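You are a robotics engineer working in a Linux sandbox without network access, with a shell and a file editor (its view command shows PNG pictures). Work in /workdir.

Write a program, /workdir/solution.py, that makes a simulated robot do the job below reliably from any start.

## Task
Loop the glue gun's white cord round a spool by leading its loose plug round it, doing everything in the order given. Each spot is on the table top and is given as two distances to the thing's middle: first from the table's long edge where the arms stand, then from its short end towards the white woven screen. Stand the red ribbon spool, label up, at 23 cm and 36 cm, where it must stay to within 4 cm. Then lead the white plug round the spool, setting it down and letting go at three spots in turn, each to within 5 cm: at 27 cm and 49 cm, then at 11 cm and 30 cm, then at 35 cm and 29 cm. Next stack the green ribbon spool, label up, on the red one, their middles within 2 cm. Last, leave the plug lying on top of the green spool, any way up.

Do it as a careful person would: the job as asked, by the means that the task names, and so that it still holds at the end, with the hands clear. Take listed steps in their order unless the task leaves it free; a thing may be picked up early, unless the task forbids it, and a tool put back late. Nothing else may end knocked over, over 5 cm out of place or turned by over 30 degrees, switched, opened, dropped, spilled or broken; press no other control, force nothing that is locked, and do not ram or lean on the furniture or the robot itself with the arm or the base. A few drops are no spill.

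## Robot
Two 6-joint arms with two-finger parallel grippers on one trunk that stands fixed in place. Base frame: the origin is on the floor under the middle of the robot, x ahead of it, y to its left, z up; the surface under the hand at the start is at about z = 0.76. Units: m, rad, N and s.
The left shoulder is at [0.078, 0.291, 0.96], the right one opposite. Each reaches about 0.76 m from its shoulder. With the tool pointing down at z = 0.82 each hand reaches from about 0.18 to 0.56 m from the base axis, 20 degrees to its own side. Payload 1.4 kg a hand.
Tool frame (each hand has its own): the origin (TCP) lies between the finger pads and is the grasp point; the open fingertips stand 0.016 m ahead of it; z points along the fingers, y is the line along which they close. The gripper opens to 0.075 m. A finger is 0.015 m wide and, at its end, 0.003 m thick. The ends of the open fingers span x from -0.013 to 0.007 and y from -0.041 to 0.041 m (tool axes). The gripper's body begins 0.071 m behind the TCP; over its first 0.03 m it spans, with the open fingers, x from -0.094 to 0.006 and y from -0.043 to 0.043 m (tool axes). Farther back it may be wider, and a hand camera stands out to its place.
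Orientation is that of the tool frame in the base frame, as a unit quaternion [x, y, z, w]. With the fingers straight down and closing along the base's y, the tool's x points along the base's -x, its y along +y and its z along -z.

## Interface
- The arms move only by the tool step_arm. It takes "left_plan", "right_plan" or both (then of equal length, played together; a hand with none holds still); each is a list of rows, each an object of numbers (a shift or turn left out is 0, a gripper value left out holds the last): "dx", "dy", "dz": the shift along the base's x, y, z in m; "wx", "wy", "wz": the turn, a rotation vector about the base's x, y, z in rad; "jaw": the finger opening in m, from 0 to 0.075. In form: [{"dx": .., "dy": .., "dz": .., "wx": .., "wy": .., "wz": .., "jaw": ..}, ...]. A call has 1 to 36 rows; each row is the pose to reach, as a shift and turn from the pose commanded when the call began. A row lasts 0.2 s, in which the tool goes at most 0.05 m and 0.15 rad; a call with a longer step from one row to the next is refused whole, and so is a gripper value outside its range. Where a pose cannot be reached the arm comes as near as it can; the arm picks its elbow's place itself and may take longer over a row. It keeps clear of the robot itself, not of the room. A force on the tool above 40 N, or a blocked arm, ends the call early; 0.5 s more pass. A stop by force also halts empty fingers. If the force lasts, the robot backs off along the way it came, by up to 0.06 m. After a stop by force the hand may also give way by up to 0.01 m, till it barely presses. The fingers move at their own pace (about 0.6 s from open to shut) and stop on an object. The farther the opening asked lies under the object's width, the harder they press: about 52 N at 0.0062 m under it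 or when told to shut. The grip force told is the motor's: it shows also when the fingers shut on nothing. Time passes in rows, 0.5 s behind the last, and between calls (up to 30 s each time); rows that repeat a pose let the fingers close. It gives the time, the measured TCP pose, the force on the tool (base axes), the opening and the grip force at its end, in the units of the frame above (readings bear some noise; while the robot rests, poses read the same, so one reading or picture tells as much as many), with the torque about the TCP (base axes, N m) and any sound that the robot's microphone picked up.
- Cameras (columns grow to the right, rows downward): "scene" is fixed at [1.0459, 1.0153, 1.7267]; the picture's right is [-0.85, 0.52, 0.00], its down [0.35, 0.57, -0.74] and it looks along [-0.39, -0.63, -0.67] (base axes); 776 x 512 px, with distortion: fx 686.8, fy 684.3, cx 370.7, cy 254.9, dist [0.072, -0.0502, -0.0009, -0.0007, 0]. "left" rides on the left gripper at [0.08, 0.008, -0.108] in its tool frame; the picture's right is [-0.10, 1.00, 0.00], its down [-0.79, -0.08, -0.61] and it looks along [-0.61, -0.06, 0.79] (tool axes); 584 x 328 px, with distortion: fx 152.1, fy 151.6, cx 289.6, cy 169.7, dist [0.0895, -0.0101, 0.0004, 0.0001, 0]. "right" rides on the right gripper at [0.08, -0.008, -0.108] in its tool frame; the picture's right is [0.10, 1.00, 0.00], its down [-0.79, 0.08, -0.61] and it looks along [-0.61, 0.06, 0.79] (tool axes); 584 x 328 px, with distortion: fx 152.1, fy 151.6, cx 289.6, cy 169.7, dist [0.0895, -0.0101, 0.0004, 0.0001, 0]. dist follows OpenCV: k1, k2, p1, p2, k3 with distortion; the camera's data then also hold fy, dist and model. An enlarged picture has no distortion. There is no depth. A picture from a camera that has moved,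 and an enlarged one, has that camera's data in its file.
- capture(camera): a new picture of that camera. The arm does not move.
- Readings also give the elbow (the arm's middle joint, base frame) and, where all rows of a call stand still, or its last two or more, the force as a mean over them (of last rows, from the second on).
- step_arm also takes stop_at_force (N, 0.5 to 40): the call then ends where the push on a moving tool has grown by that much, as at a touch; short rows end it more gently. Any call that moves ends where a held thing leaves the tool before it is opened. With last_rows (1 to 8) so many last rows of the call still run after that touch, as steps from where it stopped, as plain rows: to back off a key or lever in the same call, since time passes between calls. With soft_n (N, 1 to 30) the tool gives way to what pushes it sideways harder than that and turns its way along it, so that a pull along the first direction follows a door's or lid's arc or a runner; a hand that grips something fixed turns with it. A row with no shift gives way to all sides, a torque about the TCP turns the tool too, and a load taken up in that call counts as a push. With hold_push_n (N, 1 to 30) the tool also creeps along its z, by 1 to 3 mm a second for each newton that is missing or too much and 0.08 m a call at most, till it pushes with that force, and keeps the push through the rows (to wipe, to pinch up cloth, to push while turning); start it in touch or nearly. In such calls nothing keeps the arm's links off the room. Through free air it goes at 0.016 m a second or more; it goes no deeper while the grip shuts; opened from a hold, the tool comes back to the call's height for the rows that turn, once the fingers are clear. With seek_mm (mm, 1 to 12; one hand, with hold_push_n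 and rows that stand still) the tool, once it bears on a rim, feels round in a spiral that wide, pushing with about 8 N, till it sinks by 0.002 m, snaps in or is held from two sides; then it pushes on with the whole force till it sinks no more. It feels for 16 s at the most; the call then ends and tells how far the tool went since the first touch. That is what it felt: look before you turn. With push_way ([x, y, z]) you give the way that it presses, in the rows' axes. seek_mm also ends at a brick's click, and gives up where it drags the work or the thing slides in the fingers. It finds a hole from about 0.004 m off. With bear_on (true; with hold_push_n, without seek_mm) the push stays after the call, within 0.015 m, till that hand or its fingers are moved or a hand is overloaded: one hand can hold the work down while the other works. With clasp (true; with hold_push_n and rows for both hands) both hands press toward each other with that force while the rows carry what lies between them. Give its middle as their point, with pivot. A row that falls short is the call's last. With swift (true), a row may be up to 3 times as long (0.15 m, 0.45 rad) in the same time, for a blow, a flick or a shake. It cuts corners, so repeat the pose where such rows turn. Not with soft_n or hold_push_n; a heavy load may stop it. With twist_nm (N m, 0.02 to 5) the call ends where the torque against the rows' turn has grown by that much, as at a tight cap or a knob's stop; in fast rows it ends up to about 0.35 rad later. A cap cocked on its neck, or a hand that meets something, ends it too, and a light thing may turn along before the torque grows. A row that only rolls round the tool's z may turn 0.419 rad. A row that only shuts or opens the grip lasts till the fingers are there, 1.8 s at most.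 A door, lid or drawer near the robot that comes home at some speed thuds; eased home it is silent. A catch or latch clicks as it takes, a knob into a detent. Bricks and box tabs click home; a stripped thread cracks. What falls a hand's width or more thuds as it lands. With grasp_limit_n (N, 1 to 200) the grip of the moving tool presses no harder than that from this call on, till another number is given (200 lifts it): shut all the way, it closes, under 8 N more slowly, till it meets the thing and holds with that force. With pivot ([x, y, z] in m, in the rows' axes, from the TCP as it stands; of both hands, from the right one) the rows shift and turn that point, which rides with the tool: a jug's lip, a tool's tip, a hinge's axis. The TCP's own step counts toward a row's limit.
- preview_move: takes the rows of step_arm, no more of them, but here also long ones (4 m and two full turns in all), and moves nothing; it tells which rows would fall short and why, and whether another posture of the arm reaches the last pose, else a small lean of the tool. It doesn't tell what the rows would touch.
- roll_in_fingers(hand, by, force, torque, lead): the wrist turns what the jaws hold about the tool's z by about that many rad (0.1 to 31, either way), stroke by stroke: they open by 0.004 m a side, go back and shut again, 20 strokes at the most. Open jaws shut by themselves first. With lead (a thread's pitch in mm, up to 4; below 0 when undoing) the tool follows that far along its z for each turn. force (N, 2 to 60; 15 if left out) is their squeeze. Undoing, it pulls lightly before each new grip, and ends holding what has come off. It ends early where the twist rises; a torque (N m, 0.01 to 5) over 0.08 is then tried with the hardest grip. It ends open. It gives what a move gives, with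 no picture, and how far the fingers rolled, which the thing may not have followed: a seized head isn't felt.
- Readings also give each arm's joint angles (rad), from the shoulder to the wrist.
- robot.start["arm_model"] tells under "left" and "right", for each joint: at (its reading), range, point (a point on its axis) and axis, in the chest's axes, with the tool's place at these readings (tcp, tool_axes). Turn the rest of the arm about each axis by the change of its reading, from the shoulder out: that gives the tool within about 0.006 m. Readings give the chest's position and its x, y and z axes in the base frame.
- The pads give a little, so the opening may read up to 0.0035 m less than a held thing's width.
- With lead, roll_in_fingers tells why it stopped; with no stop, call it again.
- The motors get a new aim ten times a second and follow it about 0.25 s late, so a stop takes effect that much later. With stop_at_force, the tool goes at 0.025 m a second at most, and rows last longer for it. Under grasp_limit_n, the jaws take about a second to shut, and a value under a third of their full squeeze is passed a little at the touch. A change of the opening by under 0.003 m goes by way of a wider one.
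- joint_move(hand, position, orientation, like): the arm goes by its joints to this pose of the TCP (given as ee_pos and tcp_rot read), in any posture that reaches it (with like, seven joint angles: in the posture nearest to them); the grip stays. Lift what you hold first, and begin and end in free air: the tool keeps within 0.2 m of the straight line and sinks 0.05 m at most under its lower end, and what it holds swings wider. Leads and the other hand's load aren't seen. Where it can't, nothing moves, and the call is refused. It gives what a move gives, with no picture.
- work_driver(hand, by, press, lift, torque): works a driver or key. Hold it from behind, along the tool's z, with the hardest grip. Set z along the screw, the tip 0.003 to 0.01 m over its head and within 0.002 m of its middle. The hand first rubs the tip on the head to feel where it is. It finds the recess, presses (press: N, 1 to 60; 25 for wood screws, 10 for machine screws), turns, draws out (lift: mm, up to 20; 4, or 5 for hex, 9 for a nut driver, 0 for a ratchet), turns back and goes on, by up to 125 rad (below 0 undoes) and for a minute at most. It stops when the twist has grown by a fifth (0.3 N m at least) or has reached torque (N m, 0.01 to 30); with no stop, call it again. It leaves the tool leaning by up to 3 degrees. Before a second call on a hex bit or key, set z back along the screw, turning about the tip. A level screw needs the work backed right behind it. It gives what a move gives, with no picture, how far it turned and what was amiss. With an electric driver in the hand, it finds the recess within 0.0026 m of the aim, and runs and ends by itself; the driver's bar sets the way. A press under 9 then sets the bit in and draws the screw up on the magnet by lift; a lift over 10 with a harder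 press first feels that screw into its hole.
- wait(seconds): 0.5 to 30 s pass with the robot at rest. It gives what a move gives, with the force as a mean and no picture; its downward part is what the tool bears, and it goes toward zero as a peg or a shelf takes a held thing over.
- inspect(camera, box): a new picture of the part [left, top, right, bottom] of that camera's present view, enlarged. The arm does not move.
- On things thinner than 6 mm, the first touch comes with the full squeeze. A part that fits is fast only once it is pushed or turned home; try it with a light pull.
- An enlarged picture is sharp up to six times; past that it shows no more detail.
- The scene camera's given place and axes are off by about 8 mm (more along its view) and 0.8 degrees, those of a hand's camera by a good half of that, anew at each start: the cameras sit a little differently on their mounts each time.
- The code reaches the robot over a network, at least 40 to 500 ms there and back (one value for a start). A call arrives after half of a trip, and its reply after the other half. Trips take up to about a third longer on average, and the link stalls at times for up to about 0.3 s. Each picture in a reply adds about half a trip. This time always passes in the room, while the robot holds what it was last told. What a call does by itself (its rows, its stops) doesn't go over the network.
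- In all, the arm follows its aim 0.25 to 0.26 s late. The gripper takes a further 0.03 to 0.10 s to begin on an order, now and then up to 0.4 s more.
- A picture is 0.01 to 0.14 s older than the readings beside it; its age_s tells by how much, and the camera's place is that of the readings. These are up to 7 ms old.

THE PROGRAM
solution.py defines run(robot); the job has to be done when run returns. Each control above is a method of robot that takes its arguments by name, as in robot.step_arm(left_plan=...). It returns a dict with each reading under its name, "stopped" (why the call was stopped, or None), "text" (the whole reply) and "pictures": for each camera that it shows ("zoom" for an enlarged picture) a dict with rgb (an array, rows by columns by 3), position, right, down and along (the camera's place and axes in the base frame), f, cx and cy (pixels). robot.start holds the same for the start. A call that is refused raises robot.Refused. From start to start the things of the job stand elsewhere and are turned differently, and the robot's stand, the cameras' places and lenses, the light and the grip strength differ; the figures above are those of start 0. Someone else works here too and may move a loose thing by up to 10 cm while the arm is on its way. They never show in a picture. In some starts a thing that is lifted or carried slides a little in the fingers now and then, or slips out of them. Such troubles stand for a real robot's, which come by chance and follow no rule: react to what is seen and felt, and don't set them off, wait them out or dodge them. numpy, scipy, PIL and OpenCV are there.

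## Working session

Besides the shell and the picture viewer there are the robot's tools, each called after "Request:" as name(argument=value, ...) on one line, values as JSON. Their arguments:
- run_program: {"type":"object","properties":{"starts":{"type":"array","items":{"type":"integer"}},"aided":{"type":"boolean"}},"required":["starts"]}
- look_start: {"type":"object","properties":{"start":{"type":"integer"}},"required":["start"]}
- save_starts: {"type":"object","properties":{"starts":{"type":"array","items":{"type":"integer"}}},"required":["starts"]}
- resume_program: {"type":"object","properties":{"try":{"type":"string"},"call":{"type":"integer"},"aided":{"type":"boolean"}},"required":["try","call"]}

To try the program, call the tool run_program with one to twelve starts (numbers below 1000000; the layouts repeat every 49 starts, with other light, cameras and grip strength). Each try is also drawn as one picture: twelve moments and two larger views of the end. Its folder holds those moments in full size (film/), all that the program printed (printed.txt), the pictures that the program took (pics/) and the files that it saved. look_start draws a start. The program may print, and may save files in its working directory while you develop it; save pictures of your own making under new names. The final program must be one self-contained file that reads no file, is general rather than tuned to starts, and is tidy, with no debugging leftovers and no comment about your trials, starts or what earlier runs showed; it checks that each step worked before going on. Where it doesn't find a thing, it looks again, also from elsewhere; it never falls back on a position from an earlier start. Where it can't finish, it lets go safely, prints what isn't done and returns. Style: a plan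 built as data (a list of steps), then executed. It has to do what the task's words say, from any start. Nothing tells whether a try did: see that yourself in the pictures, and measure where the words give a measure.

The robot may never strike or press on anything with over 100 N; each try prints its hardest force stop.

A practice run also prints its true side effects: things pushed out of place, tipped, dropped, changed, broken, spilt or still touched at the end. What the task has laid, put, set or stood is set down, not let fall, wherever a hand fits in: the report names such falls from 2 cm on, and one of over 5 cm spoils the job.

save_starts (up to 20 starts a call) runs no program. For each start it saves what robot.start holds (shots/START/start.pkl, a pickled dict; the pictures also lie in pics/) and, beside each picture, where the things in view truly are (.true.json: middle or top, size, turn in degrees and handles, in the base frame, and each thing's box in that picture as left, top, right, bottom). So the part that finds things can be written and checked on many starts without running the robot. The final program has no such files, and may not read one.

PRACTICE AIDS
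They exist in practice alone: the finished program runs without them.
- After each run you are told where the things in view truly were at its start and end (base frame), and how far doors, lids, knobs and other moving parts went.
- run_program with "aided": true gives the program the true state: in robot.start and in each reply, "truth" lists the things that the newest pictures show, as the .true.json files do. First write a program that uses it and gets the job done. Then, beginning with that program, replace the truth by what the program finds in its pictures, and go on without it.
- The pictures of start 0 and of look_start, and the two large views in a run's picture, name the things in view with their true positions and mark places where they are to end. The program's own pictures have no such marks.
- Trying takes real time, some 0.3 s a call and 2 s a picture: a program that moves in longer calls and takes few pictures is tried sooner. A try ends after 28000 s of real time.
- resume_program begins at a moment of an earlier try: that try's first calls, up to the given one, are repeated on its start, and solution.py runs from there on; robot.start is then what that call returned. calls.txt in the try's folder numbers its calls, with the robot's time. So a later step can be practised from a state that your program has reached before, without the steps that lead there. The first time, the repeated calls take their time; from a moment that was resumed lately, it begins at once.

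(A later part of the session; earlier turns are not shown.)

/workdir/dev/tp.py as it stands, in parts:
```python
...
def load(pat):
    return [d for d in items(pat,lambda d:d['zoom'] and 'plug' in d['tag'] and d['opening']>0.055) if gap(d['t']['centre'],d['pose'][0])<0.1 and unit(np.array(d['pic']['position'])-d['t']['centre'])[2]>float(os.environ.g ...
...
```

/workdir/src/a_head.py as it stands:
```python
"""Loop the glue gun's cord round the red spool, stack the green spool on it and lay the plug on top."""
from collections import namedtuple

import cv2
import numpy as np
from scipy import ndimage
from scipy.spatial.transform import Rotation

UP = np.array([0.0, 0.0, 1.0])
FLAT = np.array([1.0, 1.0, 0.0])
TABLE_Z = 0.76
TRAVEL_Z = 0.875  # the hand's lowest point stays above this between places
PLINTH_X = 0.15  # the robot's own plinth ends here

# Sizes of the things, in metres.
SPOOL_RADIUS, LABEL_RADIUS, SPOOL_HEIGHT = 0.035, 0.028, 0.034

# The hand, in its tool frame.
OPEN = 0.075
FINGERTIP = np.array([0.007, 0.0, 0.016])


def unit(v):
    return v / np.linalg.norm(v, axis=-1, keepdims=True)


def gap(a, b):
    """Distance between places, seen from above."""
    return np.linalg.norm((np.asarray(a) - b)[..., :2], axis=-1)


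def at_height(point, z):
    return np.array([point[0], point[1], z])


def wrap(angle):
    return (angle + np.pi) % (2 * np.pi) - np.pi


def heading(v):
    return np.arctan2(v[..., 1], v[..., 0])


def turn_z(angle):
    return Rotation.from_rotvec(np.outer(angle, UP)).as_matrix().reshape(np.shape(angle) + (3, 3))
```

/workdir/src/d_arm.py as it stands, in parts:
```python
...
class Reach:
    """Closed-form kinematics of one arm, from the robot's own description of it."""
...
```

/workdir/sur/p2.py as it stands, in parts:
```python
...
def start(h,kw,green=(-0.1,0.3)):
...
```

```bash
cd /workdir && cat src/c_plug.py src/d_arm.py
```

```text
# The plug's own axes: x across its pins, y along its cord, z from the pins to its back. Origin: its body's middle.
PLUG_HALF, PLUG_ROUND = np.array([0.015, 0.017, 0.011]), 0.004
PIN_PLACE, PIN_LENGTH, SLEEVE_RADIUS, SLEEVE_LENGTH = np.array([0.0095, 0.0]), 0.019, 0.0042, 0.014


def plug_rods():
    """The plug's outline as short round rods: middle, direction, radius, length and the two faces they join."""
    rods = []

    def add(a, b, radius, count, faces=np.zeros((2, 3))):
        a, b = np.array(a), np.array(b)
        for part in (np.arange(count) + 0.5) / count:
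            for side in (-1, 1):
                rods.append((a + part * (b - a), side * unit(b - a), radius, np.linalg.norm(b - a) / count, faces))

    core = PLUG_HALF - PLUG_ROUND
    for i in range(3):
        along, u, v = np.roll(np.eye(3), -i, axis=0)
        for faces in np.array([(u, v), (u, -v), (-u, v), (-u, -v)]):
            add((faces.sum(0) - 1.1 * along) * core, (faces.sum(0) + 1.1 * along) * core, PLUG_ROUND, 4, faces)
    root, end = PLUG_HALF[1], PLUG_HALF[1] + SLEEVE_LENGTH
    add((0, root, 0), (0, end, 0), SLEEVE_RADIUS, 3)
    add((0, end, 0), (0, end + 0.01, 0), 0.0025, 2)
    for x in (-PIN_PLACE[0], PIN_PLACE[0]):
        add((x, PIN_PLACE[1], -PLUG_HALF[2]), (x, PIN_PLACE[1], -PLUG_HALF[2] - PIN_LENGTH), 0.002, 4)
    return [np.array(part, np.float32) for part in zip(*rods)]


RODS = plug_rods()


def plug_height(rot):
    """How high the plug's middle lies over the surface that it rests on."""
    return (RODS[2] - rot[..., 2, :] @ RODS[0].T).max(-1)


def plug_outline(centre, rot, eye):
    """The outline that plugs at these poses show to the eye: points, directions and visible lengths."""
    middle, way, radius, length, faces = RODS
    rot = rot.astype(np.float32)
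    sight = unit((eye - centre).astype(np.float32)[:, None] @ rot - middle)
    normal = np.cross(way, sight)
    lengths = length * np.linalg.norm(normal, axis=-1)
    normal = unit(normal + 1e-9)
    points = middle + radius[:, None] * normal
    lengths *= ((normal * faces[:, 0]).sum(-1) >= 0) & ((normal * faces[:, 1]).sum(-1) >= 0)
    slabs = (np.float32([-1, 1])[:, None, None, None] * np.float32(PLUG_HALF - 0.002) - points) / (sight + 1e-9)
    behind = (slabs.min(0).max(-1) < slabs.max(0).min(-1)) & (slabs.max(0).min(-1) > 0) & ~faces.any((1, 2))
    back = np.swapaxes(rot, 1, 2)
    return centre[:, None] + points @ back, way @ back, lengths * ~behind


class EdgeMap:
    """The sharp edges of a view, on a plane through a point and square to the line of sight."""

    STEP = 0.0006

    def __init__(self, view, centre, half):
        self.eye, self.half = view.position, round(half / self.STEP)
        sight = unit(centre - self.eye)
        across = unit(np.cross(view.axes[1], sight))
        self.axes = np.array([across, np.cross(sight, across), sight])
        self.focal = np.linalg.norm(centre - self.eye) / self.STEP
        rows, cols = np.mgrid[-self.half:self.half + 1, -self.half:self.half + 1] * self.STEP
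        self.points = centre + cols[..., None] * self.axes[0] + rows[..., None] * self.axes[1]
        rgb, shown = view.sample(self.points)
        tone = np.log(rgb + 10)
        tone = np.dstack([tone.mean(2), tone[..., 2] - tone[..., 0]])
        fine, coarse = (np.array(np.gradient(blur(tone, sigma), axis=(0, 1))) for sigma in (0.9, 4.0))
        b, a = fine * np.clip(1 - (fine * coarse).sum(0) / ((fine * fine).sum(0) + 1e-9), 0, 1)
        aa, bb, ab = (a * a).sum(2), (b * b).sum(2), (a * b).sum(2)
        noise = max(2.5 * np.sqrt(np.median((aa + bb)[shown])), 0.003) if shown.any() else 1.0
        norm = np.maximum(aa + bb, 0.8 * ndimage.maximum_filter(aa + bb, 3)) + noise ** 2
        self.sharp = np.dstack([(aa - bb) / norm, 2 * ab / norm, np.ones_like(norm)]).astype(np.float32) * shown[..., None]
        self.soft = blur(self.sharp, 1.6) * np.float32([1.4, 1.4, 1])

    def pixels(self, points):
        local = (points - self.eye) @ self.axes.T
        return (local[..., :2] / local[..., 2:] * self.focal + self.half).astype(np.float32)

    def outline(self, centre, rot):
        """Pixels along the outlines of plugs at these poses, with their doubled angles and their weights."""
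        points, ways, lengths = plug_outline(centre, rot, self.eye)
        kept = np.argsort(-lengths, axis=1)[:, :56, None]
        points, ways, lengths = (np.take_along_axis(part, kept, 1) for part in (points, ways, lengths[..., None]))
        pixels = self.pixels(points)
        return pixels, 2 * heading(self.pixels(points + 0.002 * ways) - pixels), lengths[..., 0] / 0.1

    @staticmethod
    def taps(angle):
        """Factors that turn the map's three layers into the evidence for an edge at this doubled angle."""
        return np.stack([-np.cos(angle), -np.sin(angle), np.full_like(angle, -0.25)], -1)

    def match(self, centre, rot, soft=False):
        """How well edges follow the outline of plugs at these poses."""
        pixels, angle, weight = self.outline(centre, rot)
        found = cv2.remap(self.soft if soft else self.sharp, pixels, None, cv2.INTER_LINEAR)
        return ((found * self.taps(angle)).sum(-1) * weight).sum(-1)

    def scan(self, centre, rots, within):
        """For each orientation, the best score and place within a distance of centre."""
        bins, reach = 16, round(within / self.STEP / 2)
        layers = np.moveaxis(self.sharp @ self.taps(np.arange(bins) * 2 * np.pi / bins).T.astype(np.float32), 2, 0)
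        layers = np.array([blur(ndimage.maximum_filter(layer, 3), 1.0)[::2, ::2] for layer in layers])
        windows = np.lib.stride_tricks.sliding_window_view(layers, (2 * reach + 1,) * 2, (1, 2))
        pixels, angle, weight = self.outline(centre + np.zeros((len(rots), 1)), rots)
        cols, rows = np.moveaxis(np.clip((pixels / 2).round().astype(int) - reach, 0, windows.shape[1] - 1), 2, 0)
        kinds = (angle * bins / (2 * np.pi)).round().astype(int) % bins
        found = []
        for kind, row, col, share in zip(kinds, rows, cols, weight.astype(np.float32)):
            score = np.tensordot(share, windows[kind, row, col], 1)
            down, right = np.array(np.unravel_index(score.argmax(), score.shape)) - reach
            found.append((score.max(), centre + 2 * self.STEP * (right * self.axes[0] + down * self.axes[1])))
        return found


def plug_likelihood(centres, rots, level):
    """A small charge on poses in which the plug would not rest on the level."""
    lifted = centres[:, 2] - level - plug_height(rots)
    return -0.02 * ((rots[:, 2, 1] / 0.35) ** 2 + (1 - rots[:, 2, 2]) + (lifted / 0.015) ** 2)


def refine_plug(edges, centre, rot, level):
    """Improve a pose of the plug by ever finer random trials: score, centre and orientation."""
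    rng = np.random.default_rng(0)
    spread = np.array([0.0012, 0.0012, min(0.04 * edges.focal * edges.STEP, 0.008), 0.15, 0.15, 0.15])
    for stage in range(10):
        steps = rng.standard_normal((90, 6)) * spread * 0.88 ** stage
        frame = np.array([*edges.axes[:2], unit(centre - edges.eye)])
        centres, rots = centre + steps[:, :3] @ frame, Rotation.from_rotvec(steps[:, 3:]).as_matrix() @ rot
        step = steps[np.argsort(-edges.match(centres, rots, stage < 4) - plug_likelihood(centres, rots, level))[:8]].mean(0)
        centre, rot = centre + step[:3] @ frame, Rotation.from_rotvec(step[3:]).as_matrix() @ rot
    return (edges.match(centre[None], rot[None]) + plug_likelihood(centre[None], rot[None], level))[0], centre, rot


def find_plug(view, guess, within, level, like=None):
    """The plug on a level, within a distance of the guess and turned much like a given one: score, centre, rotation."""
    guess = view.at_level(guess, level + 0.025)
    edges = EdgeMap(view, guess, within + 0.05)
    grid = np.meshgrid(np.arange(0, 360, 12), (-15, 0, 15), (0, -20, 20, -45, 45, -65, 65, -90, 90, 180))
    rots = Rotation.from_euler("ZXY", np.stack(grid, -1).reshape(-1, 3), degrees=True).as_matrix()
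    if like is not None:
        rots = Rotation.from_rotvec(0.17 * np.mgrid[-1:2, -1:2, -1:2].reshape(3, -1).T).as_matrix() @ like
    starts = sorted(zip(edges.scan(guess, rots, within), rots), key=lambda start: -start[0][0])
    tried, found = [], []
    for (_, centre), rot in starts:
        if len(tried) < 10 and all(gap(centre, c) > 0.01 or np.trace(rot.T @ r) < 2.6 for c, r in tried):
            tried.append((centre, rot))
            found.append(refine_plug(edges, view.at_level(centre, level + 0.025), rot, level))
    return max(found, key=lambda pose: pose[0])


# ---------------------------------------------------------------- moving

HAND_BALLS = np.array([(0, 0, 0), (-0.015, 0, -0.04), (-0.07, 0, -0.08), (-0.015, 0, -0.08), (-0.044, 0, -0.12),
                       (0.04, 0, -0.11), (0.08, 0, -0.108)])
BALLS = np.array([0.03, 0.045, 0.08, 0.065, 0.045, 0.02, 0.025, 0.045, 0.05, 0.04, 0.04])


def tool_rotation(bearing, pitch, yaw, roll):
    """Tool orientation from the arm's bearing and its wrist angles; all zero is fingers down, camera behind."""
    bearing, pitch, yaw, roll = np.broadcast_arrays(bearing, pitch, yaw, roll)
    lean = Rotation.from_euler("ZYX", np.stack([bearing, -pitch, yaw], -1).reshape(-1, 3)).as_matrix()
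    return (lean @ np.diag([-1.0, 1.0, -1.0]) @ turn_z(roll.ravel() * 1.0)).reshape(roll.shape + (3, 3))


def hand_outline(opening):
    """Points on the outside of the fingers, the gripper's body and the camera, in the tool frame."""
    fingers = [(x, side * (opening / 2 + thick), z) for side in (-1, 1)
               for z, thick, xs in ((0.016, 0.003, (-0.013, 0.007)), (-0.01, 0.007, (-0.025, 0.007)),
                                    (-0.04, 0.016, (-0.05, 0.007)), (-0.065, 0.026, (-0.09, -0.04, 0.007)))
               for x in xs]
    camera = [np.array([0.08, 0.0, -0.108]) + d for d in np.r_[np.eye(3), -np.eye(3)] * [0.017, 0.025, 0.017]]
    return np.array(fingers + camera + [(0.04, 0.0, -0.11), (0.006, 0.0, -0.071), (-0.094, 0.0, -0.071)])


def hand_solids(opening):
    """Convex solids that cover the fingers and the gripper's body, in the tool frame."""
    cuts = ((0.017, 0.004, -0.007), (-0.004, 0.008, -0.017), (-0.03, 0.02, -0.035), (-0.052, 0.03, -0.06), (-0.071, 0.03, -0.09))
    solids = [[(x, y, z) for x in (-0.094, 0.008) for y in (-0.062, 0.062) for z in (-0.06, -0.1)]]
    for side in (-1, 1):
        for pair in zip(cuts, cuts[1:]):
            solids.append([(x, side * (opening / 2 + y), z) for z, thick, back in pair
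                           for x in (back, 0.008) for y in (-0.001, thick)])
    return np.array(solids)


class Reach:
    """Closed-form kinematics of one arm, from the robot's own description of it."""

    def __init__(self, model, chest):
        joints = [0, 1, 3, 4, 5, 6]
        points, axes = np.array(model["point"])[joints] + chest, np.array(model["axis"])[joints]
        tcp, rot = np.array(model["tcp"]) + chest, np.array(model["tool_axes"]).T
        wrist = points[5] + axes[5] * ((points[4] - points[5]) @ axes[5])
        self.base = at_height(points[0], points[1, 2])
        self.stand_off = gap(points[1], self.base)
        self.links = np.linalg.norm(np.diff([*points[1:4], wrist], axis=0), axis=1)
        self.wrist = rot.T @ (wrist - tcp)
        ranges = np.array(model["range"])[joints[1:]]
        self.limits = ranges + (self.joints(tcp, rot)[0] - np.array(model["at"])[joints[1:]])[:, None]
        self.limits[3:] = np.diff(ranges[3:]) / 2 * [-1, 1]

    def wrist_angles(self, pos, rot):
        """Bearing, pitch, yaw and roll, as tool_rotation takes them."""
        z, x = rot[..., 2], rot[..., 0]
        out = unit((pos + rot @ self.wrist - self.base) * FLAT)
        pitch = np.arctan2((z * out).sum(-1), -z[..., 2])
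        yaw = np.arcsin(np.clip((z * np.cross(UP, out)).sum(-1), -1, 1))
        back = -out * np.cos(pitch)[..., None] - UP * np.sin(pitch)[..., None]
        roll = np.arctan2((np.cross(back, x) * z).sum(-1), (back * x).sum(-1))
        return np.stack([heading(out), pitch, yaw, roll], -1)

    def joints(self, pos, rot):
        """Shoulder, elbow and the three wrist joints for tool poses, and the span from shoulder to wrist."""
        _, pitch, yaw, roll = np.moveaxis(self.wrist_angles(pos, rot), -1, 0)
        upper, fore, link = self.links
        wrist = pos + rot @ self.wrist
        out = gap(wrist, self.base) - self.stand_off - link * np.sin(pitch)
        rise = wrist[..., 2] - self.base[2] + link * np.cos(pitch)
        span = np.hypot(out, rise)
        bend = np.arccos(np.clip((span ** 2 - upper ** 2 - fore ** 2) / (2 * upper * fore), -1, 1))
        shoulder = np.arctan2(out, rise) - np.arctan2(fore * np.sin(bend), upper + fore * np.cos(bend))
        return np.stack([shoulder, bend, np.pi - pitch - shoulder - bend, yaw, roll], -1), span

    def spare(self, pos, rot):
        """Reach left over at these tool poses; negative where a pose is out of reach or near a joint's end."""
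        q, span = self.joints(pos, rot)
        free = ((q > self.limits[:, 0] + 0.08) & (q < self.limits[:, 1] - 0.08)).all(-1)
        free &= (abs(q[..., 3]) < 0.9) & (span > 0.15)
        return np.where(free, self.links[:2].sum() - span, -1.0)

    def ease(self, pos, rot):
        """The pose, drawn in and leant outwards as far as the arm's length and its wrist demand."""
        for _ in range(8):
            q, span = self.joints(pos, rot)
            out = unit((pos + rot @ self.wrist - self.base) * FLAT)
            pos = pos - max(span - self.links[:2].sum() + 0.008, 0.0) * out
            lean = np.clip(q[2] - self.limits[2, 1] + 0.08, 0.0, 0.15)
            rot = Rotation.from_rotvec(0.6 * lean * np.cross(out, UP)).as_matrix() @ rot
        return pos, rot

    def balls(self, pos, rot):
        """Centres of the balls (radii in BALLS) that cover the hand and the forearm at these poses."""
        shoulder = self.joints(pos, rot)[0][..., :1]
        pitch = self.wrist_angles(pos, rot)[..., 1:2]
        wrist = pos + rot @ self.wrist
        out = unit((wrist - self.base) * FLAT)
        elbow = self.base + self.stand_off * out + self.links[0] * (np.sin(shoulder) * out + np.cos(shoulder) * UP)
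        joint = wrist - self.links[2] * (np.sin(pitch) * out - np.cos(pitch) * UP)
        arm = np.stack([wrist, joint, 0.67 * joint + 0.33 * elbow, 0.33 * joint + 0.67 * elbow], -2)
        return np.concatenate([pos[..., None, :] + HAND_BALLS @ np.swapaxes(rot, -1, -2), arm], -2)

    def facing(self, pos, pitch=0.0, roll=0.0):
        """The orientation that leans the fingers outwards by pitch at this place."""
        rot = tool_rotation(heading(pos - self.base), pitch, 0.0, roll)
        return tool_rotation(heading(pos + rot @ self.wrist - self.base), pitch, 0.0, roll)


class Hand:
    """One arm with its gripper and camera."""

    def __init__(self, link, name):
        start = link.robot.start
        self.link, self.name = link, name
        self.reach = Reach(start["arm_model"][name], np.array(start["chest position"]))
        self.aim = self.pose()
        self.lens = View(start["pictures"][name])
        pos, rot = self.aim
        self.mount = rot.T @ (self.lens.position - pos), self.lens.axes @ rot
        self.shifts = []

    def pose(self):
        reading = self.link.reading
        return np.array(reading[f"{self.name}_ee_pos"]), Rotation.from_quat(reading[f"{self.name}_tcp_rot"]).as_matrix()

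    def opening(self):
        return self.link.reading[f"{self.name}_opening"]

    def send(self, rows, **options):
        reading = self.link.reading = self.link.robot.step_arm(**{f"{self.name}_plan": rows}, **options)
        return not reading["stopped"] and "out of reach" not in reading["text"]

    def between(self, poses, step):
        """Poses a row apart on the way from the present aim through these, turning by the wrist's own angles."""
        way = []
        for (pos0, rot0), (pos1, rot1) in zip([self.aim] + poses, poses):
            a0, a1 = self.reach.wrist_angles(pos0, rot0), self.reach.wrist_angles(pos1, rot1)
            fine = Rotation.from_matrix(tool_rotation(*np.linspace(a0, a1, 21).T))
            turn = 20 * (fine[1:] * fine[:-1].inv()).magnitude().max()
            count = int(np.ceil(max(np.linalg.norm(pos1 - pos0) / step, turn / 0.12, 1) - 1e-6))
            way += [(pos0 + part * (pos1 - pos0), tool_rotation(*(a0 + part * (a1 - a0))))
                    for part in np.linspace(0, 1, count + 1)[1:]]
        return way

    def follow(self, poses, step=0.015, jaw=None, ease=False):
        """Move through the poses; False if the move was stopped or fell short."""
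        way = self.between(poses, step)
        if ease:
            way = self.between([self.reach.ease(*pose) for pose in way], 0.045)
        way.append(way[-1])
        while way:
            batch, way = way[:36], way[36:]
            rows = []
            for pos, rot in batch:
                values = np.r_[pos - self.aim[0], Rotation.from_matrix(rot @ self.aim[1].T).as_rotvec()]
                rows.append(dict(zip(("dx", "dy", "dz", "wx", "wy", "wz"), values.tolist())))
                if jaw is not None:
                    rows[-1]["jaw"] = jaw
            done = self.send(rows)
            self.aim = batch[-1] if done else self.pose()
            if not done:
                return False
        return True

    def error(self, pos, rot):
        now_pos, now_rot = self.pose()
        return pos - now_pos, Rotation.from_matrix(rot @ now_rot.T)

    def shift(self, by, step=0.01):
        return self.follow([(self.aim[0] + by, self.aim[1])], step)

    def settle(self, pos, rot, tolerance=(0.003, 0.003, 0.003), tries=4):
        """Correct the aim until the readings agree with the pose, within a tolerance along each tool axis."""
        for attempt in range(tries + 1):
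            shift, turn = self.error(pos, rot)
            off = abs(shift @ rot) > tolerance
            if not off.any() and turn.magnitude() < 0.04:
                return True
            aim = self.aim[0] + 0.8 * rot @ (shift @ rot * np.where(off, 1.0, 0.5))
            if attempt == tries or np.linalg.norm(aim - pos) > 0.025:
                return False
            self.follow([(aim, turn.as_matrix() @ self.aim[1])], 0.01)

    def travel(self, pos, rot, jaw=None):
        """Go to a pose, or near it, by way of the free air over the things on the table."""
        if gap(self.aim[0], pos) > 0.04 or self.error(pos, rot)[1].magnitude() > 0.3:
            overs = [(p + UP * max(TRAVEL_Z - min((p + hand_outline(OPEN) @ r.T)[:, 2].min(), p[2] - 0.02), 0.0), r)
                     for p, r in (self.aim, (pos, rot))]
            if not self.follow(overs, 0.035, jaw, ease=True):
                return False
        return self.follow([(pos, rot)], 0.02, jaw, ease=True)

    def set_jaw(self, opening, force=None):
        self.send([{"jaw": opening}] * 2, **({"grasp_limit_n": force} if force else {}))

    def look(self, point=None, radius=None):
        """A picture from the hand camera; enlarged round a point if one is given."""
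        pos, rot = self.pose()
        if point is None:
            picture = self.link.robot.capture(camera=self.name)["pictures"][self.name]
        else:
            self.lens.position, self.lens.axes = pos + rot @ self.mount[0], self.mount[1] @ rot.T
            picture = self.link.enlarge(self.name, self.lens, point, radius)
            if self.opening() > 0.05:
                shift = camera_shift(View(picture), pos, rot, self.opening())
                if shift is not None:
                    self.shifts.append(shift)
        view = View(picture, rot @ np.median(self.shifts, axis=0) if self.shifts else 0.0)
        view.hide(pos + hand_solids(self.opening()) @ rot.T)
        return view


class Link:
    """The robot and its latest readings."""

    def __init__(self, robot):
        self.robot, self.reading = robot, robot.start

    def enlarge(self, camera, lens, point, radius):
        """An enlarged picture of a ball round the point."""
        sight = unit(point - lens.position)
        side = unit(np.cross(sight, lens.axes[1]))
        pixels = lens.project(point + radius * np.array([side, -side, np.cross(sight, side), np.cross(side, sight)]))
        middle, half = pixels.mean(0), np.ptp(pixels, axis=0) / 2
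        half = lens.size / 2 * np.clip((2 * half / lens.size).max(), 1 / 6, 0.9)
        middle = np.clip(middle, half, lens.size - half)
        box = np.r_[np.ceil(middle - half), np.floor(middle + half)].astype(int).tolist()
        return self.robot.inspect(camera=camera, box=box)["pictures"]["zoom"]
```

```bash
cd /workdir && cat src/e_job.py dev/x.py dev/rec.py dev/resume.py dev/truthplug.py dev/probe.py
```

```text
# ---------------------------------------------------------------- the job

class Unfinished(Exception):
    """A step could not be done."""


Plug = namedtuple("Plug", "centre cord")  # the middle of its body, and the heading in which the cord leaves it
Carry = namedtuple("Carry", "hand grasp rots")


def clearance(pos, rot, opening, obstacles):
    """Least distance from the hand at these poses to the table, the plinth and upright cylinders."""
    points = pos[..., None, :] + hand_outline(opening) @ np.swapaxes(rot, -1, -2)
    least = np.minimum(points[..., 2] - TABLE_Z, np.maximum(points[..., 0] - PLINTH_X, points[..., 2] - 0.92))
    for top, radius in obstacles:
        least = np.minimum(least, np.maximum(gap(points, top) - radius, points[..., 2] - top[2]) - 0.008)
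    return least.min(-1)


class Job:
    def __init__(self, robot):
        self.link = Link(robot)
        self.hands = [Hand(self.link, name) for name in ("left", "right")]
        self.scene = View(robot.start["pictures"]["scene"])
        self.corner = self.table_axes = None
        self.spools = {}
        self.plug = None

    def spot(self, from_edge, from_end):
        return self.corner + np.array([from_edge, from_end]) @ self.table_axes

    def park(self, hand):
        place = at_height(hand.reach.base * [1, 1.25, 1] + [0.2, 0, 0], 0.98)
        if np.linalg.norm(hand.aim[0] - place) > 0.02:
            hand.travel(place, hand.reach.facing(place), OPEN)

    def take_turn(self, hand):
        for other in self.hands:
            if other is not hand:
                self.park(other)

    def obstacles(self, but=None):
        found = [(top, SPOOL_RADIUS) for colour, top in self.spools.items() if colour != but]
        if self.plug and but != "plug":
            found.append((self.plug.centre + 0.015 * UP, 0.025))
        return found

    # ---- the table

    def measure_edge(self, hand, inward, places):
        """Find an edge from above, looking along it, then measure it with the fingers close over it."""
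        along = np.cross(UP, inward) * (1 if inward[1] else -1)
        rot = tool_rotation(heading(along), 0.0, 0.0, 0.0)
        for place in places:
            hand.travel(place, rot, OPEN)
            hand.look(hand.pose()[0], 0.05)
            rough = table_edge(hand.look(), inward, place + 0.1 * along, 0.25)
            if rough is None:
                continue
            over = place - rough[1] * ((place - rough[0]) @ rough[1] - 0.04)
            hand.travel(at_height(over, TABLE_Z + 0.06), rot)
            hand.look(hand.pose()[0], 0.05)
            edge = table_edge(hand.look(), inward, over + 0.03 * along, 0.14)
            note("edge", rough, edge)
            if edge is not None:
                return over - edge[1] * ((over - edge[0]) @ edge[1]), edge[1]
        raise Unfinished("the table's edges were not found")

    def measure_table(self):
        hand = self.hands[0]
        self.take_turn(hand)
        on_end, from_end = self.measure_edge(hand, -np.eye(3)[1], np.array([[0.4, 0.4, 0.95], [0.34, 0.52, 0.98], [0.45, 0.3, 0.98]]))
        places = on_end * [0, 1, 0] + np.array([[0.28, -0.33, 0.95], [0.34, -0.25, 1.0], [0.24, -0.4, 1.0]])
        on_edge, inward = self.measure_edge(hand, np.eye(3)[0], places)
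        inward = unit(inward + np.cross(UP, from_end))
        self.table_axes = np.array([inward, np.cross(inward, UP)])
        self.corner = at_height(on_edge + self.table_axes[1] * ((on_end - on_edge) @ self.table_axes[1]), TABLE_Z)
        note("corner", self.corner, np.degrees(heading(inward)), "goal", self.spot(0.23, 0.36))

    # ---- spools

    def search_views(self):
        """Pictures of the whole work place: the fixed camera's first, then the hands' from several places."""
        yield View(self.link.robot.capture(camera="scene")["pictures"]["scene"])
        for hand, spot in ((1, (0.2, 0.6)), (0, (0.22, 0.3)), (1, (0.3, 0.48)), (0, (0.28, 0.45))):
            hand, place = self.hands[hand], at_height(self.spot(*spot), 0.95)
            self.take_turn(hand)
            rot = hand.reach.facing(place, 0.15)
            hand.travel(place, rot, OPEN)
            yield hand.look()

    def search_spool(self, colour):
        for view in self.search_views():
            middle = at_height(self.spot(0.27, 0.45), TABLE_Z + SPOOL_HEIGHT)
            top = spot_spool(view, colour, table_colour(view), middle, (0.3, 0.42))
            if top is not None:
                self.spools[colour] = top
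                return
        raise Unfinished(f"the {colour} spool was not found")

    def see_spool(self, hand, colour, wide=False):
        """Measure a spool with the hand camera where it stands now; the middle of its top, or None."""
        guess = self.spools[colour]
        view = hand.look() if wide else hand.look(guess, 0.06)
        white = table_colour(view)
        rough = spot_spool(view, colour, white, guess, 0.16)
        if rough is None:
            return None if wide else self.see_spool(hand, colour, True)
        if wide or gap(rough, guess) > 0.03:
            view, guess = hand.look(rough, 0.07), rough
        found = measure_spool(view, colour, white, guess)
        note("spool", colour, found)
        if found is None:
            self.spools[colour] = rough
            return None
        self.spools[colour] = found[0]
        return found[0]

    def plan_spool(self, colour, goal):
        """The hand and its orientations for taking the spool and for standing its top at goal, or None."""
        best = (np.inf, None)
        lean, toward = np.meshgrid(np.arange(0, 0.9, 0.04), np.arange(-1.2, 1.21, 0.15), indexing="ij")
        for hand in self.hands:
            ends = []
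            for top in (self.spools[colour], goal):
                rot = tool_rotation(heading(top - hand.reach.base) + toward, lean, 0.0, 0.0)
                pos = top - SPOOL_GRIP * UP + np.zeros_like(rot[..., 0])
                spare = np.minimum(hand.reach.spare(pos, rot), hand.reach.spare(pos + 0.06 * UP, rot) + 0.006)
                others = [o for o in self.obstacles(colour) if gap(o[0], top) > 0.02]
                cost = 0.4 * abs(toward) + 20 * np.maximum(0.03 - spare, 0)
                cost += 100 * np.maximum(0.002 - clearance(pos, rot, OPEN, others), 0)
                cost = np.where(spare > 0.012, cost, np.inf)
                ends.append((cost.min(1), rot[np.arange(len(rot)), cost.argmin(1)]))
            total = ends[0][0] + ends[1][0] + lean[:, 0]
            if total.min() < best[0]:
                best = (total.min(), (hand, ends[0][1][total.argmin()], ends[1][1][total.argmin()]))
        return best[1]

    def grip_spool(self, hand, colour, rot):
        """Centre the open fingers over the spool, lower them round it and shut them."""
        planned = self.spools[colour]
        hand.travel(planned + 0.05 * UP, rot, OPEN)
        top = self.see_spool(hand, colour)
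        if top is None or gap(top, planned) > 0.05:
            return False
        for _ in range(5):
            hover = top + 0.028 * UP
            hand.follow([(hover, rot)], 0.015) if _ == 0 else None
            hand.settle(hover, rot, (0.004, 0.0008, 0.005))
            top = self.see_spool(hand, colour)
            if top is None or gap(top, planned) > 0.05:
                return False
            off = (top - hand.pose()[0]) * FLAT @ rot
            note("  off", off)
            if abs(off[1]) < 0.0013 and abs(off[0]) < 0.005:
                break
        grip = top - SPOOL_GRIP * UP
        hand.shift((grip - hand.pose()[0]) * UP, 0.008)
        for _ in range(3):
            short = (grip - hand.pose()[0])[2]
            if short > -0.003 or hand.aim[0][2] < grip[2] - 0.018:
                break
            hand.shift(short * UP)
        note("  at", hand.pose()[0] - grip)
        if hand.pose()[0][2] < grip[2] + 0.008:
            hand.set_jaw(0.0, SPOOL_FORCE)
            note("  opening", hand.opening())
            if hand.opening() > 2 * SPOOL_RADIUS - 0.006:
                return True
            hand.set_jaw(OPEN)
        hand.follow([(top + 0.05 * UP, rot)], 0.015)
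        return False

    def set_down(self, hand, level):
        """Lower the hand towards a level until what it holds bears on something."""
        hand.shift(UP * min(level + 0.006 - hand.pose()[0][2], 0.0), 0.008)
        for _ in range(8):
            before = hand.pose()[0][2]
            hand.shift(-0.004 * UP)
            now = hand.pose()[0][2]
            note("  down", now - level, before - now, hand.aim[0][2] - now)
            if now < level - 0.012 or (before - now < 0.0015 and hand.aim[0][2] < now - 0.008):
                break

    def move_spool(self, colour, goal, onto=None):
        """Carry a spool low over the table and stand it with its top at goal."""
        plan = self.plan_spool(colour, goal)
        if plan is None:
            raise Unfinished(f"the {colour} spool is out of reach")
        hand, take, put = plan
        note("PLAN", colour, hand.name, np.degrees(np.arccos(-take[2, 2])))
        self.take_turn(hand)
        if not self.grip_spool(hand, colour, take):
            return None
        pos, rot = hand.pose()
        held = rot.T @ (self.spools[colour] - pos)
        lift = max(pos[2] + 0.03, goal[2] + 0.02)
        end = goal - put @ held
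        hand.follow([(at_height(pos, lift), take), (at_height(end, lift), put)], 0.02)
        self.spools[colour] = hand.pose()[0] + hand.pose()[1] @ held
        hand.look(self.spools[colour], 0.06)
        hand.settle(at_height(end, lift), put, (0.003, 0.003, 0.01))
        self.set_down(hand, end[2])
        hand.set_jaw(OPEN)
        self.spools[colour] = hand.pose()[0] + hand.pose()[1] @ held
        hand.shift(0.075 * UP, 0.012)
        return self.see_spool(hand, colour)

    # ---- the plug

    def plan_carry(self, hands, way, turns, other=None):
        """The best hand, grasp and orientations for carrying the plug through the places of way; or None.

        turns holds how far the plug should have turned at each place; other is the other hand's balls.
        """
        plug, obstacles, best = self.plug, self.obstacles("plug"), (np.inf, None)
        side = turn_z(plug.cord)[:, 1]
        flip, lean = (g.ravel() for g in np.meshgrid([0, np.pi], np.arange(-1.2, 1.21, 0.1)))
        square = Rotation.from_rotvec(np.outer(lean, side)).as_matrix() @ tool_rotation(plug.cord + flip, 0, 0, 0)
        twist, tip = (g.ravel() for g in np.meshgrid(np.arange(-0.5, 0.51, 0.1), np.arange(-0.8, 0.81, 0.1)))
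        skews = Rotation.from_rotvec(np.outer(twist, UP) + np.outer(tip, np.cross(side, UP)))
        short = np.arange(-2.4, 2.41, 0.15)
        carried = turn_z(turns + np.outer(short, np.linspace(0, 1, len(way) + 1)[1:]))[None] @ square[:, None, None]
        grasps = skews.as_matrix()[None] @ square[:, None]
        for hand in hands:
            def strain(pos, rot, opening):
                spare = hand.reach.spare(pos, rot)
                cost = np.where(spare > 0.002, 20 * np.maximum(0.02 - spare, 0), np.inf)
                cost += 100 * np.maximum(0.008 - clearance(pos, rot, opening, obstacles), 0)
                balls = hand.reach.balls(pos, rot)
                cost += 40 * np.maximum(np.minimum(0.13 + BALLS - balls[..., 0], 0.24 - abs(balls[..., 1])), 0).max(-1)
                if other is not None:
                    apart = np.linalg.norm(balls[..., None, :] - other, axis=-1) - BALLS[:, None] - BALLS
                    cost += 40 * np.maximum(0.01 - apart.min((-1, -2)), 0)
                return cost

            pos = plug.centre - grasps @ PLUG_GRIP
            take = np.maximum(strain(pos, grasps, PLUG_OPEN), strain(pos + back_off(grasps), grasps, PLUG_OPEN))
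            take += skews.magnitude() + 2 * np.maximum(skews.magnitude() - 0.3, 0)
            poses = way - carried @ PLUG_GRIP
            last = carried[:, :, -1]
            put = strain(poses, carried, 0.035).max(-1) + strain(poses[:, :, -1] + back_off(last), last, PLUG_OPEN)
            rolls = hand.reach.wrist_angles(poses, carried)[..., 3]
            put += np.where((abs(np.diff(rolls)) < 2).all(-1), 0.8 * short ** 2, np.inf)
            jump = abs(hand.reach.wrist_angles(pos, grasps)[..., 3, None] - rolls[:, None, :, 0]) > 2
            total = np.where(jump, np.inf, take[:, :, None] + put[:, None] + 0.4 * abs(lean)[:, None, None])
            i, j, k = np.unravel_index(total.argmin(), total.shape)
            note("  plan", hand.name, total.min(), "take/put", take[i, j], put[i, k], "lean twist tip short", np.degrees([lean[i], twist[j], tip[j], short[k]]).round())
            if total.min() < best[0]:
                best = (total.min(), Carry(hand, grasps[i, j], carried[i, k]))
        return best[1]

    def steadying_pose(self, hand, lean=0.8):
        """Where a hand's shut fingertips rest on the red spool, the hand leaning away to its own side."""
        away = np.radians(100 if hand.name == "left" else -115)
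        rot = tool_rotation(away + np.pi, lean, 0.0, 0.0)
        return self.spools["red"] - rot @ FINGERTIP, rot

    def steady(self, hand):
        """Press on the red spool, so that the cord cannot drag it along."""
        pos, rot = self.steadying_pose(hand)
        hand.travel(pos + 0.04 * UP - 0.08 * rot[:, 2], rot, OPEN)
        self.see_spool(hand, "red")
        pos, rot = self.steadying_pose(hand)
        hand.follow([(pos + 0.02 * UP, rot)], jaw=0.0)
        hand.settle(pos + 0.02 * UP, rot, (0.005, 0.005, 0.01), 2)
        self.set_down(hand, pos[2])
        hand.shift(-0.004 * UP)

    def grip_plug(self, hand, rot):
        """Bring the fingers round the plug's body and shut them; True if they hold it."""
        planned = self.plug
        hand.travel(planned.centre - rot @ PLUG_GRIP + 1.8 * back_off(rot), rot, PLUG_OPEN)
        self.see_plug(hand)
        if gap(self.plug.centre, planned.centre) > 0.03 or abs(wrap(self.plug.cord - planned.cord)) > 0.35:
            return False
        hover = self.plug.centre - rot @ PLUG_GRIP + 0.8 * back_off(rot)
        hand.follow([(hover, rot)])
        hand.settle(hover, rot, (0.004, 0.004, 0.005))
        self.see_plug(hand)
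        grip = self.plug.centre - rot @ PLUG_GRIP
        hand.shift(grip - hand.pose()[0])
        hand.settle(grip, rot, (0.004, 0.005, 0.003), 2)
        hand.set_jaw(0.0, PLUG_FORCE)
        note("  opening", hand.opening(), hand.pose()[0] - grip)
        if hand.opening() > 0.02:
            return True
        hand.set_jaw(PLUG_OPEN)
        hand.shift(back_off(rot))
        return False

    def move_plug(self, way, turns, goal, hands, helper=None):
        """Carry the plug through the places of way and set it down on the surface at goal."""
        other = helper.reach.balls(*self.steadying_pose(helper)) if helper else None
        carry = self.plan_carry(hands, way, np.array(turns), other)
        if carry is None:
            raise Unfinished("the plug is out of reach")
        hand, height = carry.hand, self.plug.centre[2] - TABLE_Z
        self.take_turn(hand)
        if not self.grip_plug(hand, carry.grasp):
            return False
        self.see_plug(hand)
        if helper:
            self.steady(helper)
        poses = list(zip(way - carry.rots @ PLUG_GRIP, carry.rots))
        ok = hand.follow(poses)
        end, rot = poses[-1]
        hand.settle(end, rot, (0.004, 0.004, 0.01), 2)
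        self.see_plug(hand)
        self.set_down(hand, end[2] - way[-1][2] + goal[2] + height)
        note("  carried", ok, hand.opening())
        self.see_plug(hand)
        hand.set_jaw(PLUG_OPEN)
        hand.follow([(hand.aim[0] + 1.8 * back_off(rot), rot)], ease=True)
        self.see_plug(hand)
        if helper:
            helper.shift(0.03 * UP)
            self.park(helper)
        return gap(self.plug.centre, goal) < 0.03

    def round_red(self, polar):
        """Places for the plug's middle at angles (degrees from the table's cross axis) and distances from the red spool."""
        angles, radii = np.array(polar).T
        ways = turn_z(np.radians(angles) + heading(self.table_axes[0]))[:, :, 0]
        return at_height(self.spools["red"], self.plug.centre[2] + 0.008) + radii[:, None] * ways


def back_off(rot):
    return 0.02 * UP - 0.035 * rot[..., 2]


SPOOL_GRIP, SPOOL_FORCE = 0.011, 20
PLUG_GRIP, PLUG_OPEN, PLUG_FORCE = np.array([-0.003, 0.0, 0.005]), 0.062, 30

def begin(robot):
    robot=_Rec(robot); j=Job(robot)
    f=[t for t in robot.start['truth'] if t['name']=='craft table far end'][0]['top']
    j.corner=np.array([f[0]-0.35,f[1]+0.22,TABLE_Z]); j.table_axes=np.array([[1.0,0,0],[0,-1.0,0]]); j.o=j.spot(0.23,0.36)
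    sp=sorted([np.array(t['centre'])+[0,0,0.017] for t in robot.start['truth'] if t['name']=='ribbon spool'],key=lambda c:c[0])
    j.spools=dict(green=sp[0],red=sp[1]); note('origin',j.o)
    return robot,j
def lead(j,P,hands,level=0.0,mid=None,tag=''):
    """P rows: x,y,turn[,dz] relative to the red goal"""
    z=j.plug.centre[2]; way=np.array([j.plug.centre+0.01*UP]+[at_height(j.o+[p[0],p[1],0],z+(p[3] if len(p)>3 else 0.01)) for p in P])
    for attempt in range(3):
        way[0]=j.plug.centre+UP*max(0.01,way[1][2]-z-0.01)
        carry=j.plan_carry(hands,way,np.radians([0]+[p[2] for p in P]))
        if carry is None: raise Unfinished('reach')
        hand=carry.hand; j.take_turn(hand)
        if j.grip_plug(hand,carry.grasp): break
    else: raise Unfinished('grip')
    j.see_plug(hand); height=j.plug.centre[2]-TABLE_Z
    poses=list(zip(way-carry.rots@PLUG_GRIP,carry.rots))
    for i,p in enumerate(poses):
        if not hand.follow([p],ease=True): hand.follow([(p[0],hand.aim[1])],ease=True)
        if mid and i in mid: mid[i](j,hand)
        if i: snap(j,f'{tag}.{i}')
    end,rot=poses[-1]; hand.settle(end,rot,(0.004,0.004,0.01),2)
    j.set_down(hand,end[2]-way[-1][2]+TABLE_Z+level+height); note('  carried',hand.opening()); j.see_plug(hand)
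    hand.set_jaw(PLUG_OPEN); hand.follow([(hand.aim[0]+1.8*back_off(rot),rot)],ease=True); j.see_plug(hand)
    j.park(hand); snap(j,tag); j.see_plug(None)

def sweep(j,other):
    h=j.hands[1]; P=[j.o+[*p,0.028] for p in((0.12,-0.02),(0.12,-0.12),(0.04,-0.26))]
    rot=h.reach.facing(P[0],0.5)
    if not h.travel(P[0]+0.05*UP,rot,0.0):
        other.shift(np.array([-0.01,0.05,0.02])); h.travel(P[0]+0.05*UP,rot,0.0)
    h.follow([(p,h.reach.facing(p,0.5)) for p in P],ease=True); snap(j,'swept.')
def unsweep(j,other):
    h=j.hands[1]; h.shift(np.array([0.04,0.06,0.0])); h.shift(0.1*UP); j.park(h)
def run(robot):
    robot,j=begin(robot); left,right=j.hands
    try:
        j.see_plug(None); snap(j,'start')
        for i in range(4):
            if j.move_spool('red',j.o+SPOOL_HEIGHT*UP) is not None: break
        for i in range(4):
            if (j.spools['green']-j.o)[1]<-0.3 or j.move_spool('green',j.o+[-0.13,-0.335,SPOOL_HEIGHT]) is not None: break
        j.see_plug(None)
        lead(j,[(0.08,-0.14,0,0.02),(-0.08,-0.15,-5,0.02),(0.03,-0.14,-20)],j.hands,tag='s1')
        if gap(j.plug.centre,j.o+[0.04,-0.13,0])>0.08: lead(j,[(0.08,-0.14,0,0.02),(-0.15,-0.15,-20,0.02),(0.03,-0.14,-50)],j.hands,tag='s1b')
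        lead(j,[(-0.07,-0.13,-10),(-0.155,-0.02,-40,0.03),(-0.155,0.09,-75),(-0.125,0.06,-75)],[left],mid={2:sweep,3:unsweep},tag='s2')
        lead(j,[(-0.1,0.12,-45),(-0.03,0.15,-90),(0.1,0.09,-105),(0.1,0.085,-85)],[left],tag='s3')
        j.take_turn(left); p,r=j.steadying_pose(left,0.2); left.travel(p+0.06*UP,r,OPEN); j.see_spool(left,'red')
        for i in range(4):
            if j.move_spool('green',at_height(j.spools['red'],TABLE_Z+2*SPOOL_HEIGHT),'red') is not None: break
        for h in j.hands: j.park(h)
        j.see_plug(None); snap(j,'stacked')
        g=j.spools['green']-j.o
        lead(j,[(0.05,0.1,-15,0.085),(g[0]-0.025,g[1]-0.03,-55,0.085),(g[0],g[1],-35,0.085)],[left],level=0.068,tag='end')
    except Unfinished as e: note('UNFINISHED',e)
    finally: _pickle.dump(_DATA,open('data.pkl','wb'))

# ---- development recorder
import pickle as _pickle, traceback as _tb
_LOG=open('log.txt','w'); _DATA=[]; _TRUTH={}
np.set_printoptions(precision=4,suppress=True,linewidth=200)
def note(*a):
    print(*[round(x,4) if isinstance(x,float) else x for x in a],file=_LOG); _LOG.flush()
class _Rec:
    def __init__(s,r): s._r=r; s.start=r.start; s.Refused=r.Refused; s.last=r.start; s.tag=''; s.n=0
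    def __getattr__(s,name):
        f=getattr(s._r,name)
        def call(**kw):
            r=f(**kw); s.n+=1
            if 'time_s' in r: s.last=r
            if r.get('stopped'): note('   STOP',name,r['stopped'])
            extra=[l for l in r['text'].split('\n') if 'sound' in l or 'short' in l or 'heard' in l]
            if extra: note('   TEXT',extra[0][:10],extra[0][-95:])
            for t in r.get('truth') or []:
                if t['name']=='glue gun plug': _TRUTH['plug']=t
            for k,p in r.get('pictures',{}).items():
                cam=kw.get('camera',k); q=dict(p); q['rgb']=None
                q['jpg']=cv2.imencode('.png',p['rgb'])[1]
                _DATA.append(dict(n=s.n,cam=cam,zoom=k=='zoom',tag=_tb.extract_stack()[-4].name+'/'+_tb.extract_stack()[-3].name,pic=q,t=s.last['time_s'],
                    truth=[t for t in r.get('truth') or [] if t['name'] in('glue gun plug','ribbon spool','craft table far end')],
                    pose=None if cam=='scene' else (np.array(s.last[cam+'_ee_pos']),Rotation.from_quat(s.last[cam+'_tcp_rot']).as_matrix()),
                    opening=None if cam=='scene' else s.last[cam+'_opening']))
            return r
        return call

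def resumed(robot,layout):
    class R: pass
    robot=_Rec(robot)
    robot.start=_pickle.load(open(f'/workdir/shots/{layout}/start.pkl','rb'))
    j=Job(robot); j.link.reading=robot.wait(seconds=0.5)
    for h in j.hands: h.aim=h.pose()
    return robot,j
def snap(j,tag):
    r=j.link.robot.capture(camera='scene'); _DATA[-1]['tag']=tag
    t=_TRUTH['plug']; note(tag,'plug',t['centre'],t['yaw'],t['tilt'],[x['centre'] for x in r['truth'] if x['name']=='ribbon spool'],[(x['centre'],x['yaw']) for x in r['truth'] if x['name'] in('hot glue gun','wooden slat')],'call',j.link.robot.n)
def see_plug(self,hand):
    if hand is None:
        self.link.robot.capture(camera='scene')
    else:
        hand.look(self.plug.centre if gap(self.plug.centre,hand.pose()[0])<0.07 else hand.pose()[0],0.06)
    t=_TRUTH['plug']; C=np.array(t['centre']); C[2]+=0.008*np.cos(np.radians(t['tilt']))
    self.plug=Plug(C,np.radians(t['yaw']+90))
    note('   PLUG',t['centre'],t['yaw'],t['tilt'], [x['centre'] for x in _DATA[-1]['truth'] if x['name']=='ribbon spool'],'call',self.link.robot.n)
Job.see_plug=see_plug
def run(robot):
    j=Job(robot); left,right=j.hands; rng=np.random.default_rng(0); out=[]
    for hand,other in((right,left),(left,right)):
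        s=1 if other is left else -1
        p=np.array([0.2,0.47*s,1.0]); other.travel(p,other.reach.facing(p,0.2),OPEN)
        p=np.array([0.38,-0.1*s,0.9]); hand.travel(p,hand.reach.facing(p,0.1),0.03)
        for k in range(70):
            y=s*rng.uniform(-0.4,0.25); z=rng.choice([0.79,0.79,0.85,0.95,1.1]); a=[rng.uniform(-0.1,0.6)+(z>0.9)*0.4,rng.uniform(-0.4,0.4),rng.uniform(-1.9,1.9)]
            P=[np.array([x,y,z]) for x in np.arange(0.38,0.09,-0.01)]; poses=[]
            for p in P:
                r=tool_rotation(heading(p-hand.reach.base),*a)
                for _ in range(3): r=tool_rotation(heading(p+r@hand.reach.wrist-hand.reach.base),*a)
                poses.append((p,r))
            rows=[dict(zip(("dx","dy","dz","wx","wy","wz"),np.r_[p-hand.aim[0],Rotation.from_matrix(r@hand.aim[1].T).as_rotvec()].tolist())) for p,r in poses]
            try: t=robot.preview_move(**{hand.name+'_plan':rows})['text']
            except robot.Refused as e: t='REFUSED '+str(e)
            out.append((hand.name,poses,t,other.aim))
    _pickle.dump(out,open('probe.pkl','wb')); print(out[0][2][:400])
```

```bash
cd /workdir && cat > dev/pb.py <<'EOF'
import pickle,re,sys,numpy as np,collections
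exec(open('src/a_head.py').read()); exec(open('src/b_view.py').read()); exec(open('src/d_arm.py').read())
np.set_printoptions(precision=3,suppress=True,linewidth=200)
D=pickle.load(open('runs/019_start0/probe.pkl','rb'))
S=pickle.load(open('shots/0/start.pkl','rb'))
R={n:Reach(S['arm_model'][n],np.array(S['chest position'])) for n in('left','right')}
cnt=collections.Counter()
for name,poses,t,o in D:
    for m in re.findall(r'\(row \d+: ([^;)]*)',t): cnt[m]+=1
print(cnt)
for i in (0,1,2,3,4): print(D[i][2][:330])
EOF
python3 dev/pb.py
```

```text
Counter({"the arm would meet the robot's body": 78, 'joint 4 at its end (1 is at the shoulder': 20, "the arm can't take that pose from this posture": 12, 'joint 6 at its end (1 is at the shoulder': 3, 'the arm is stretched': 1})
right hand would fall short: row 22, 23, 24, 25, 26, 27, 28, 29, 30 (row 22: the arm would meet the robot's body; short by 0.008 m and 0.017 rad; no clear posture reaches the last pose from here)
right hand would fall short: row 1, 2, 3, 4, 20, 21, 22, 23, 24, 25, 26, 27, 28, 29, 30 (row 1: the arm can't take that pose from this posture; short by 0.036 m and 0.035 rad; no clear posture reaches the last pose from here)
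right hand would fall short: row 1, 2, 3, 4, 5, 6, 7, 8, 9, 10, 11, 12, 13, 14, 15, 16, 17, 18, 19, 20, 21, 22, 23, 24, 25, 26, 27, 28, 29, 30 (row 1: joint 4 at its end (1 is at the shoulder); short by 0.116 m and 0.768 rad; no clear posture reaches the last pose from here)
right hand would fall short: row 1, 2, 3, 4, 5, 6, 7, 8, 9, 10, 11 (row 1: joint 4 at its end (1 is at the shoulder); short by 0.077 m and 0.122 rad; another posture of the arm reaches the last pose)
right hand would fall short: row 22, 23, 24, 25, 26, 27, 28, 29, 30 (row 22: the arm would meet the robot's body; short by 0.007 m and 0.035 rad; no clear posture reaches the last pose from here)
```

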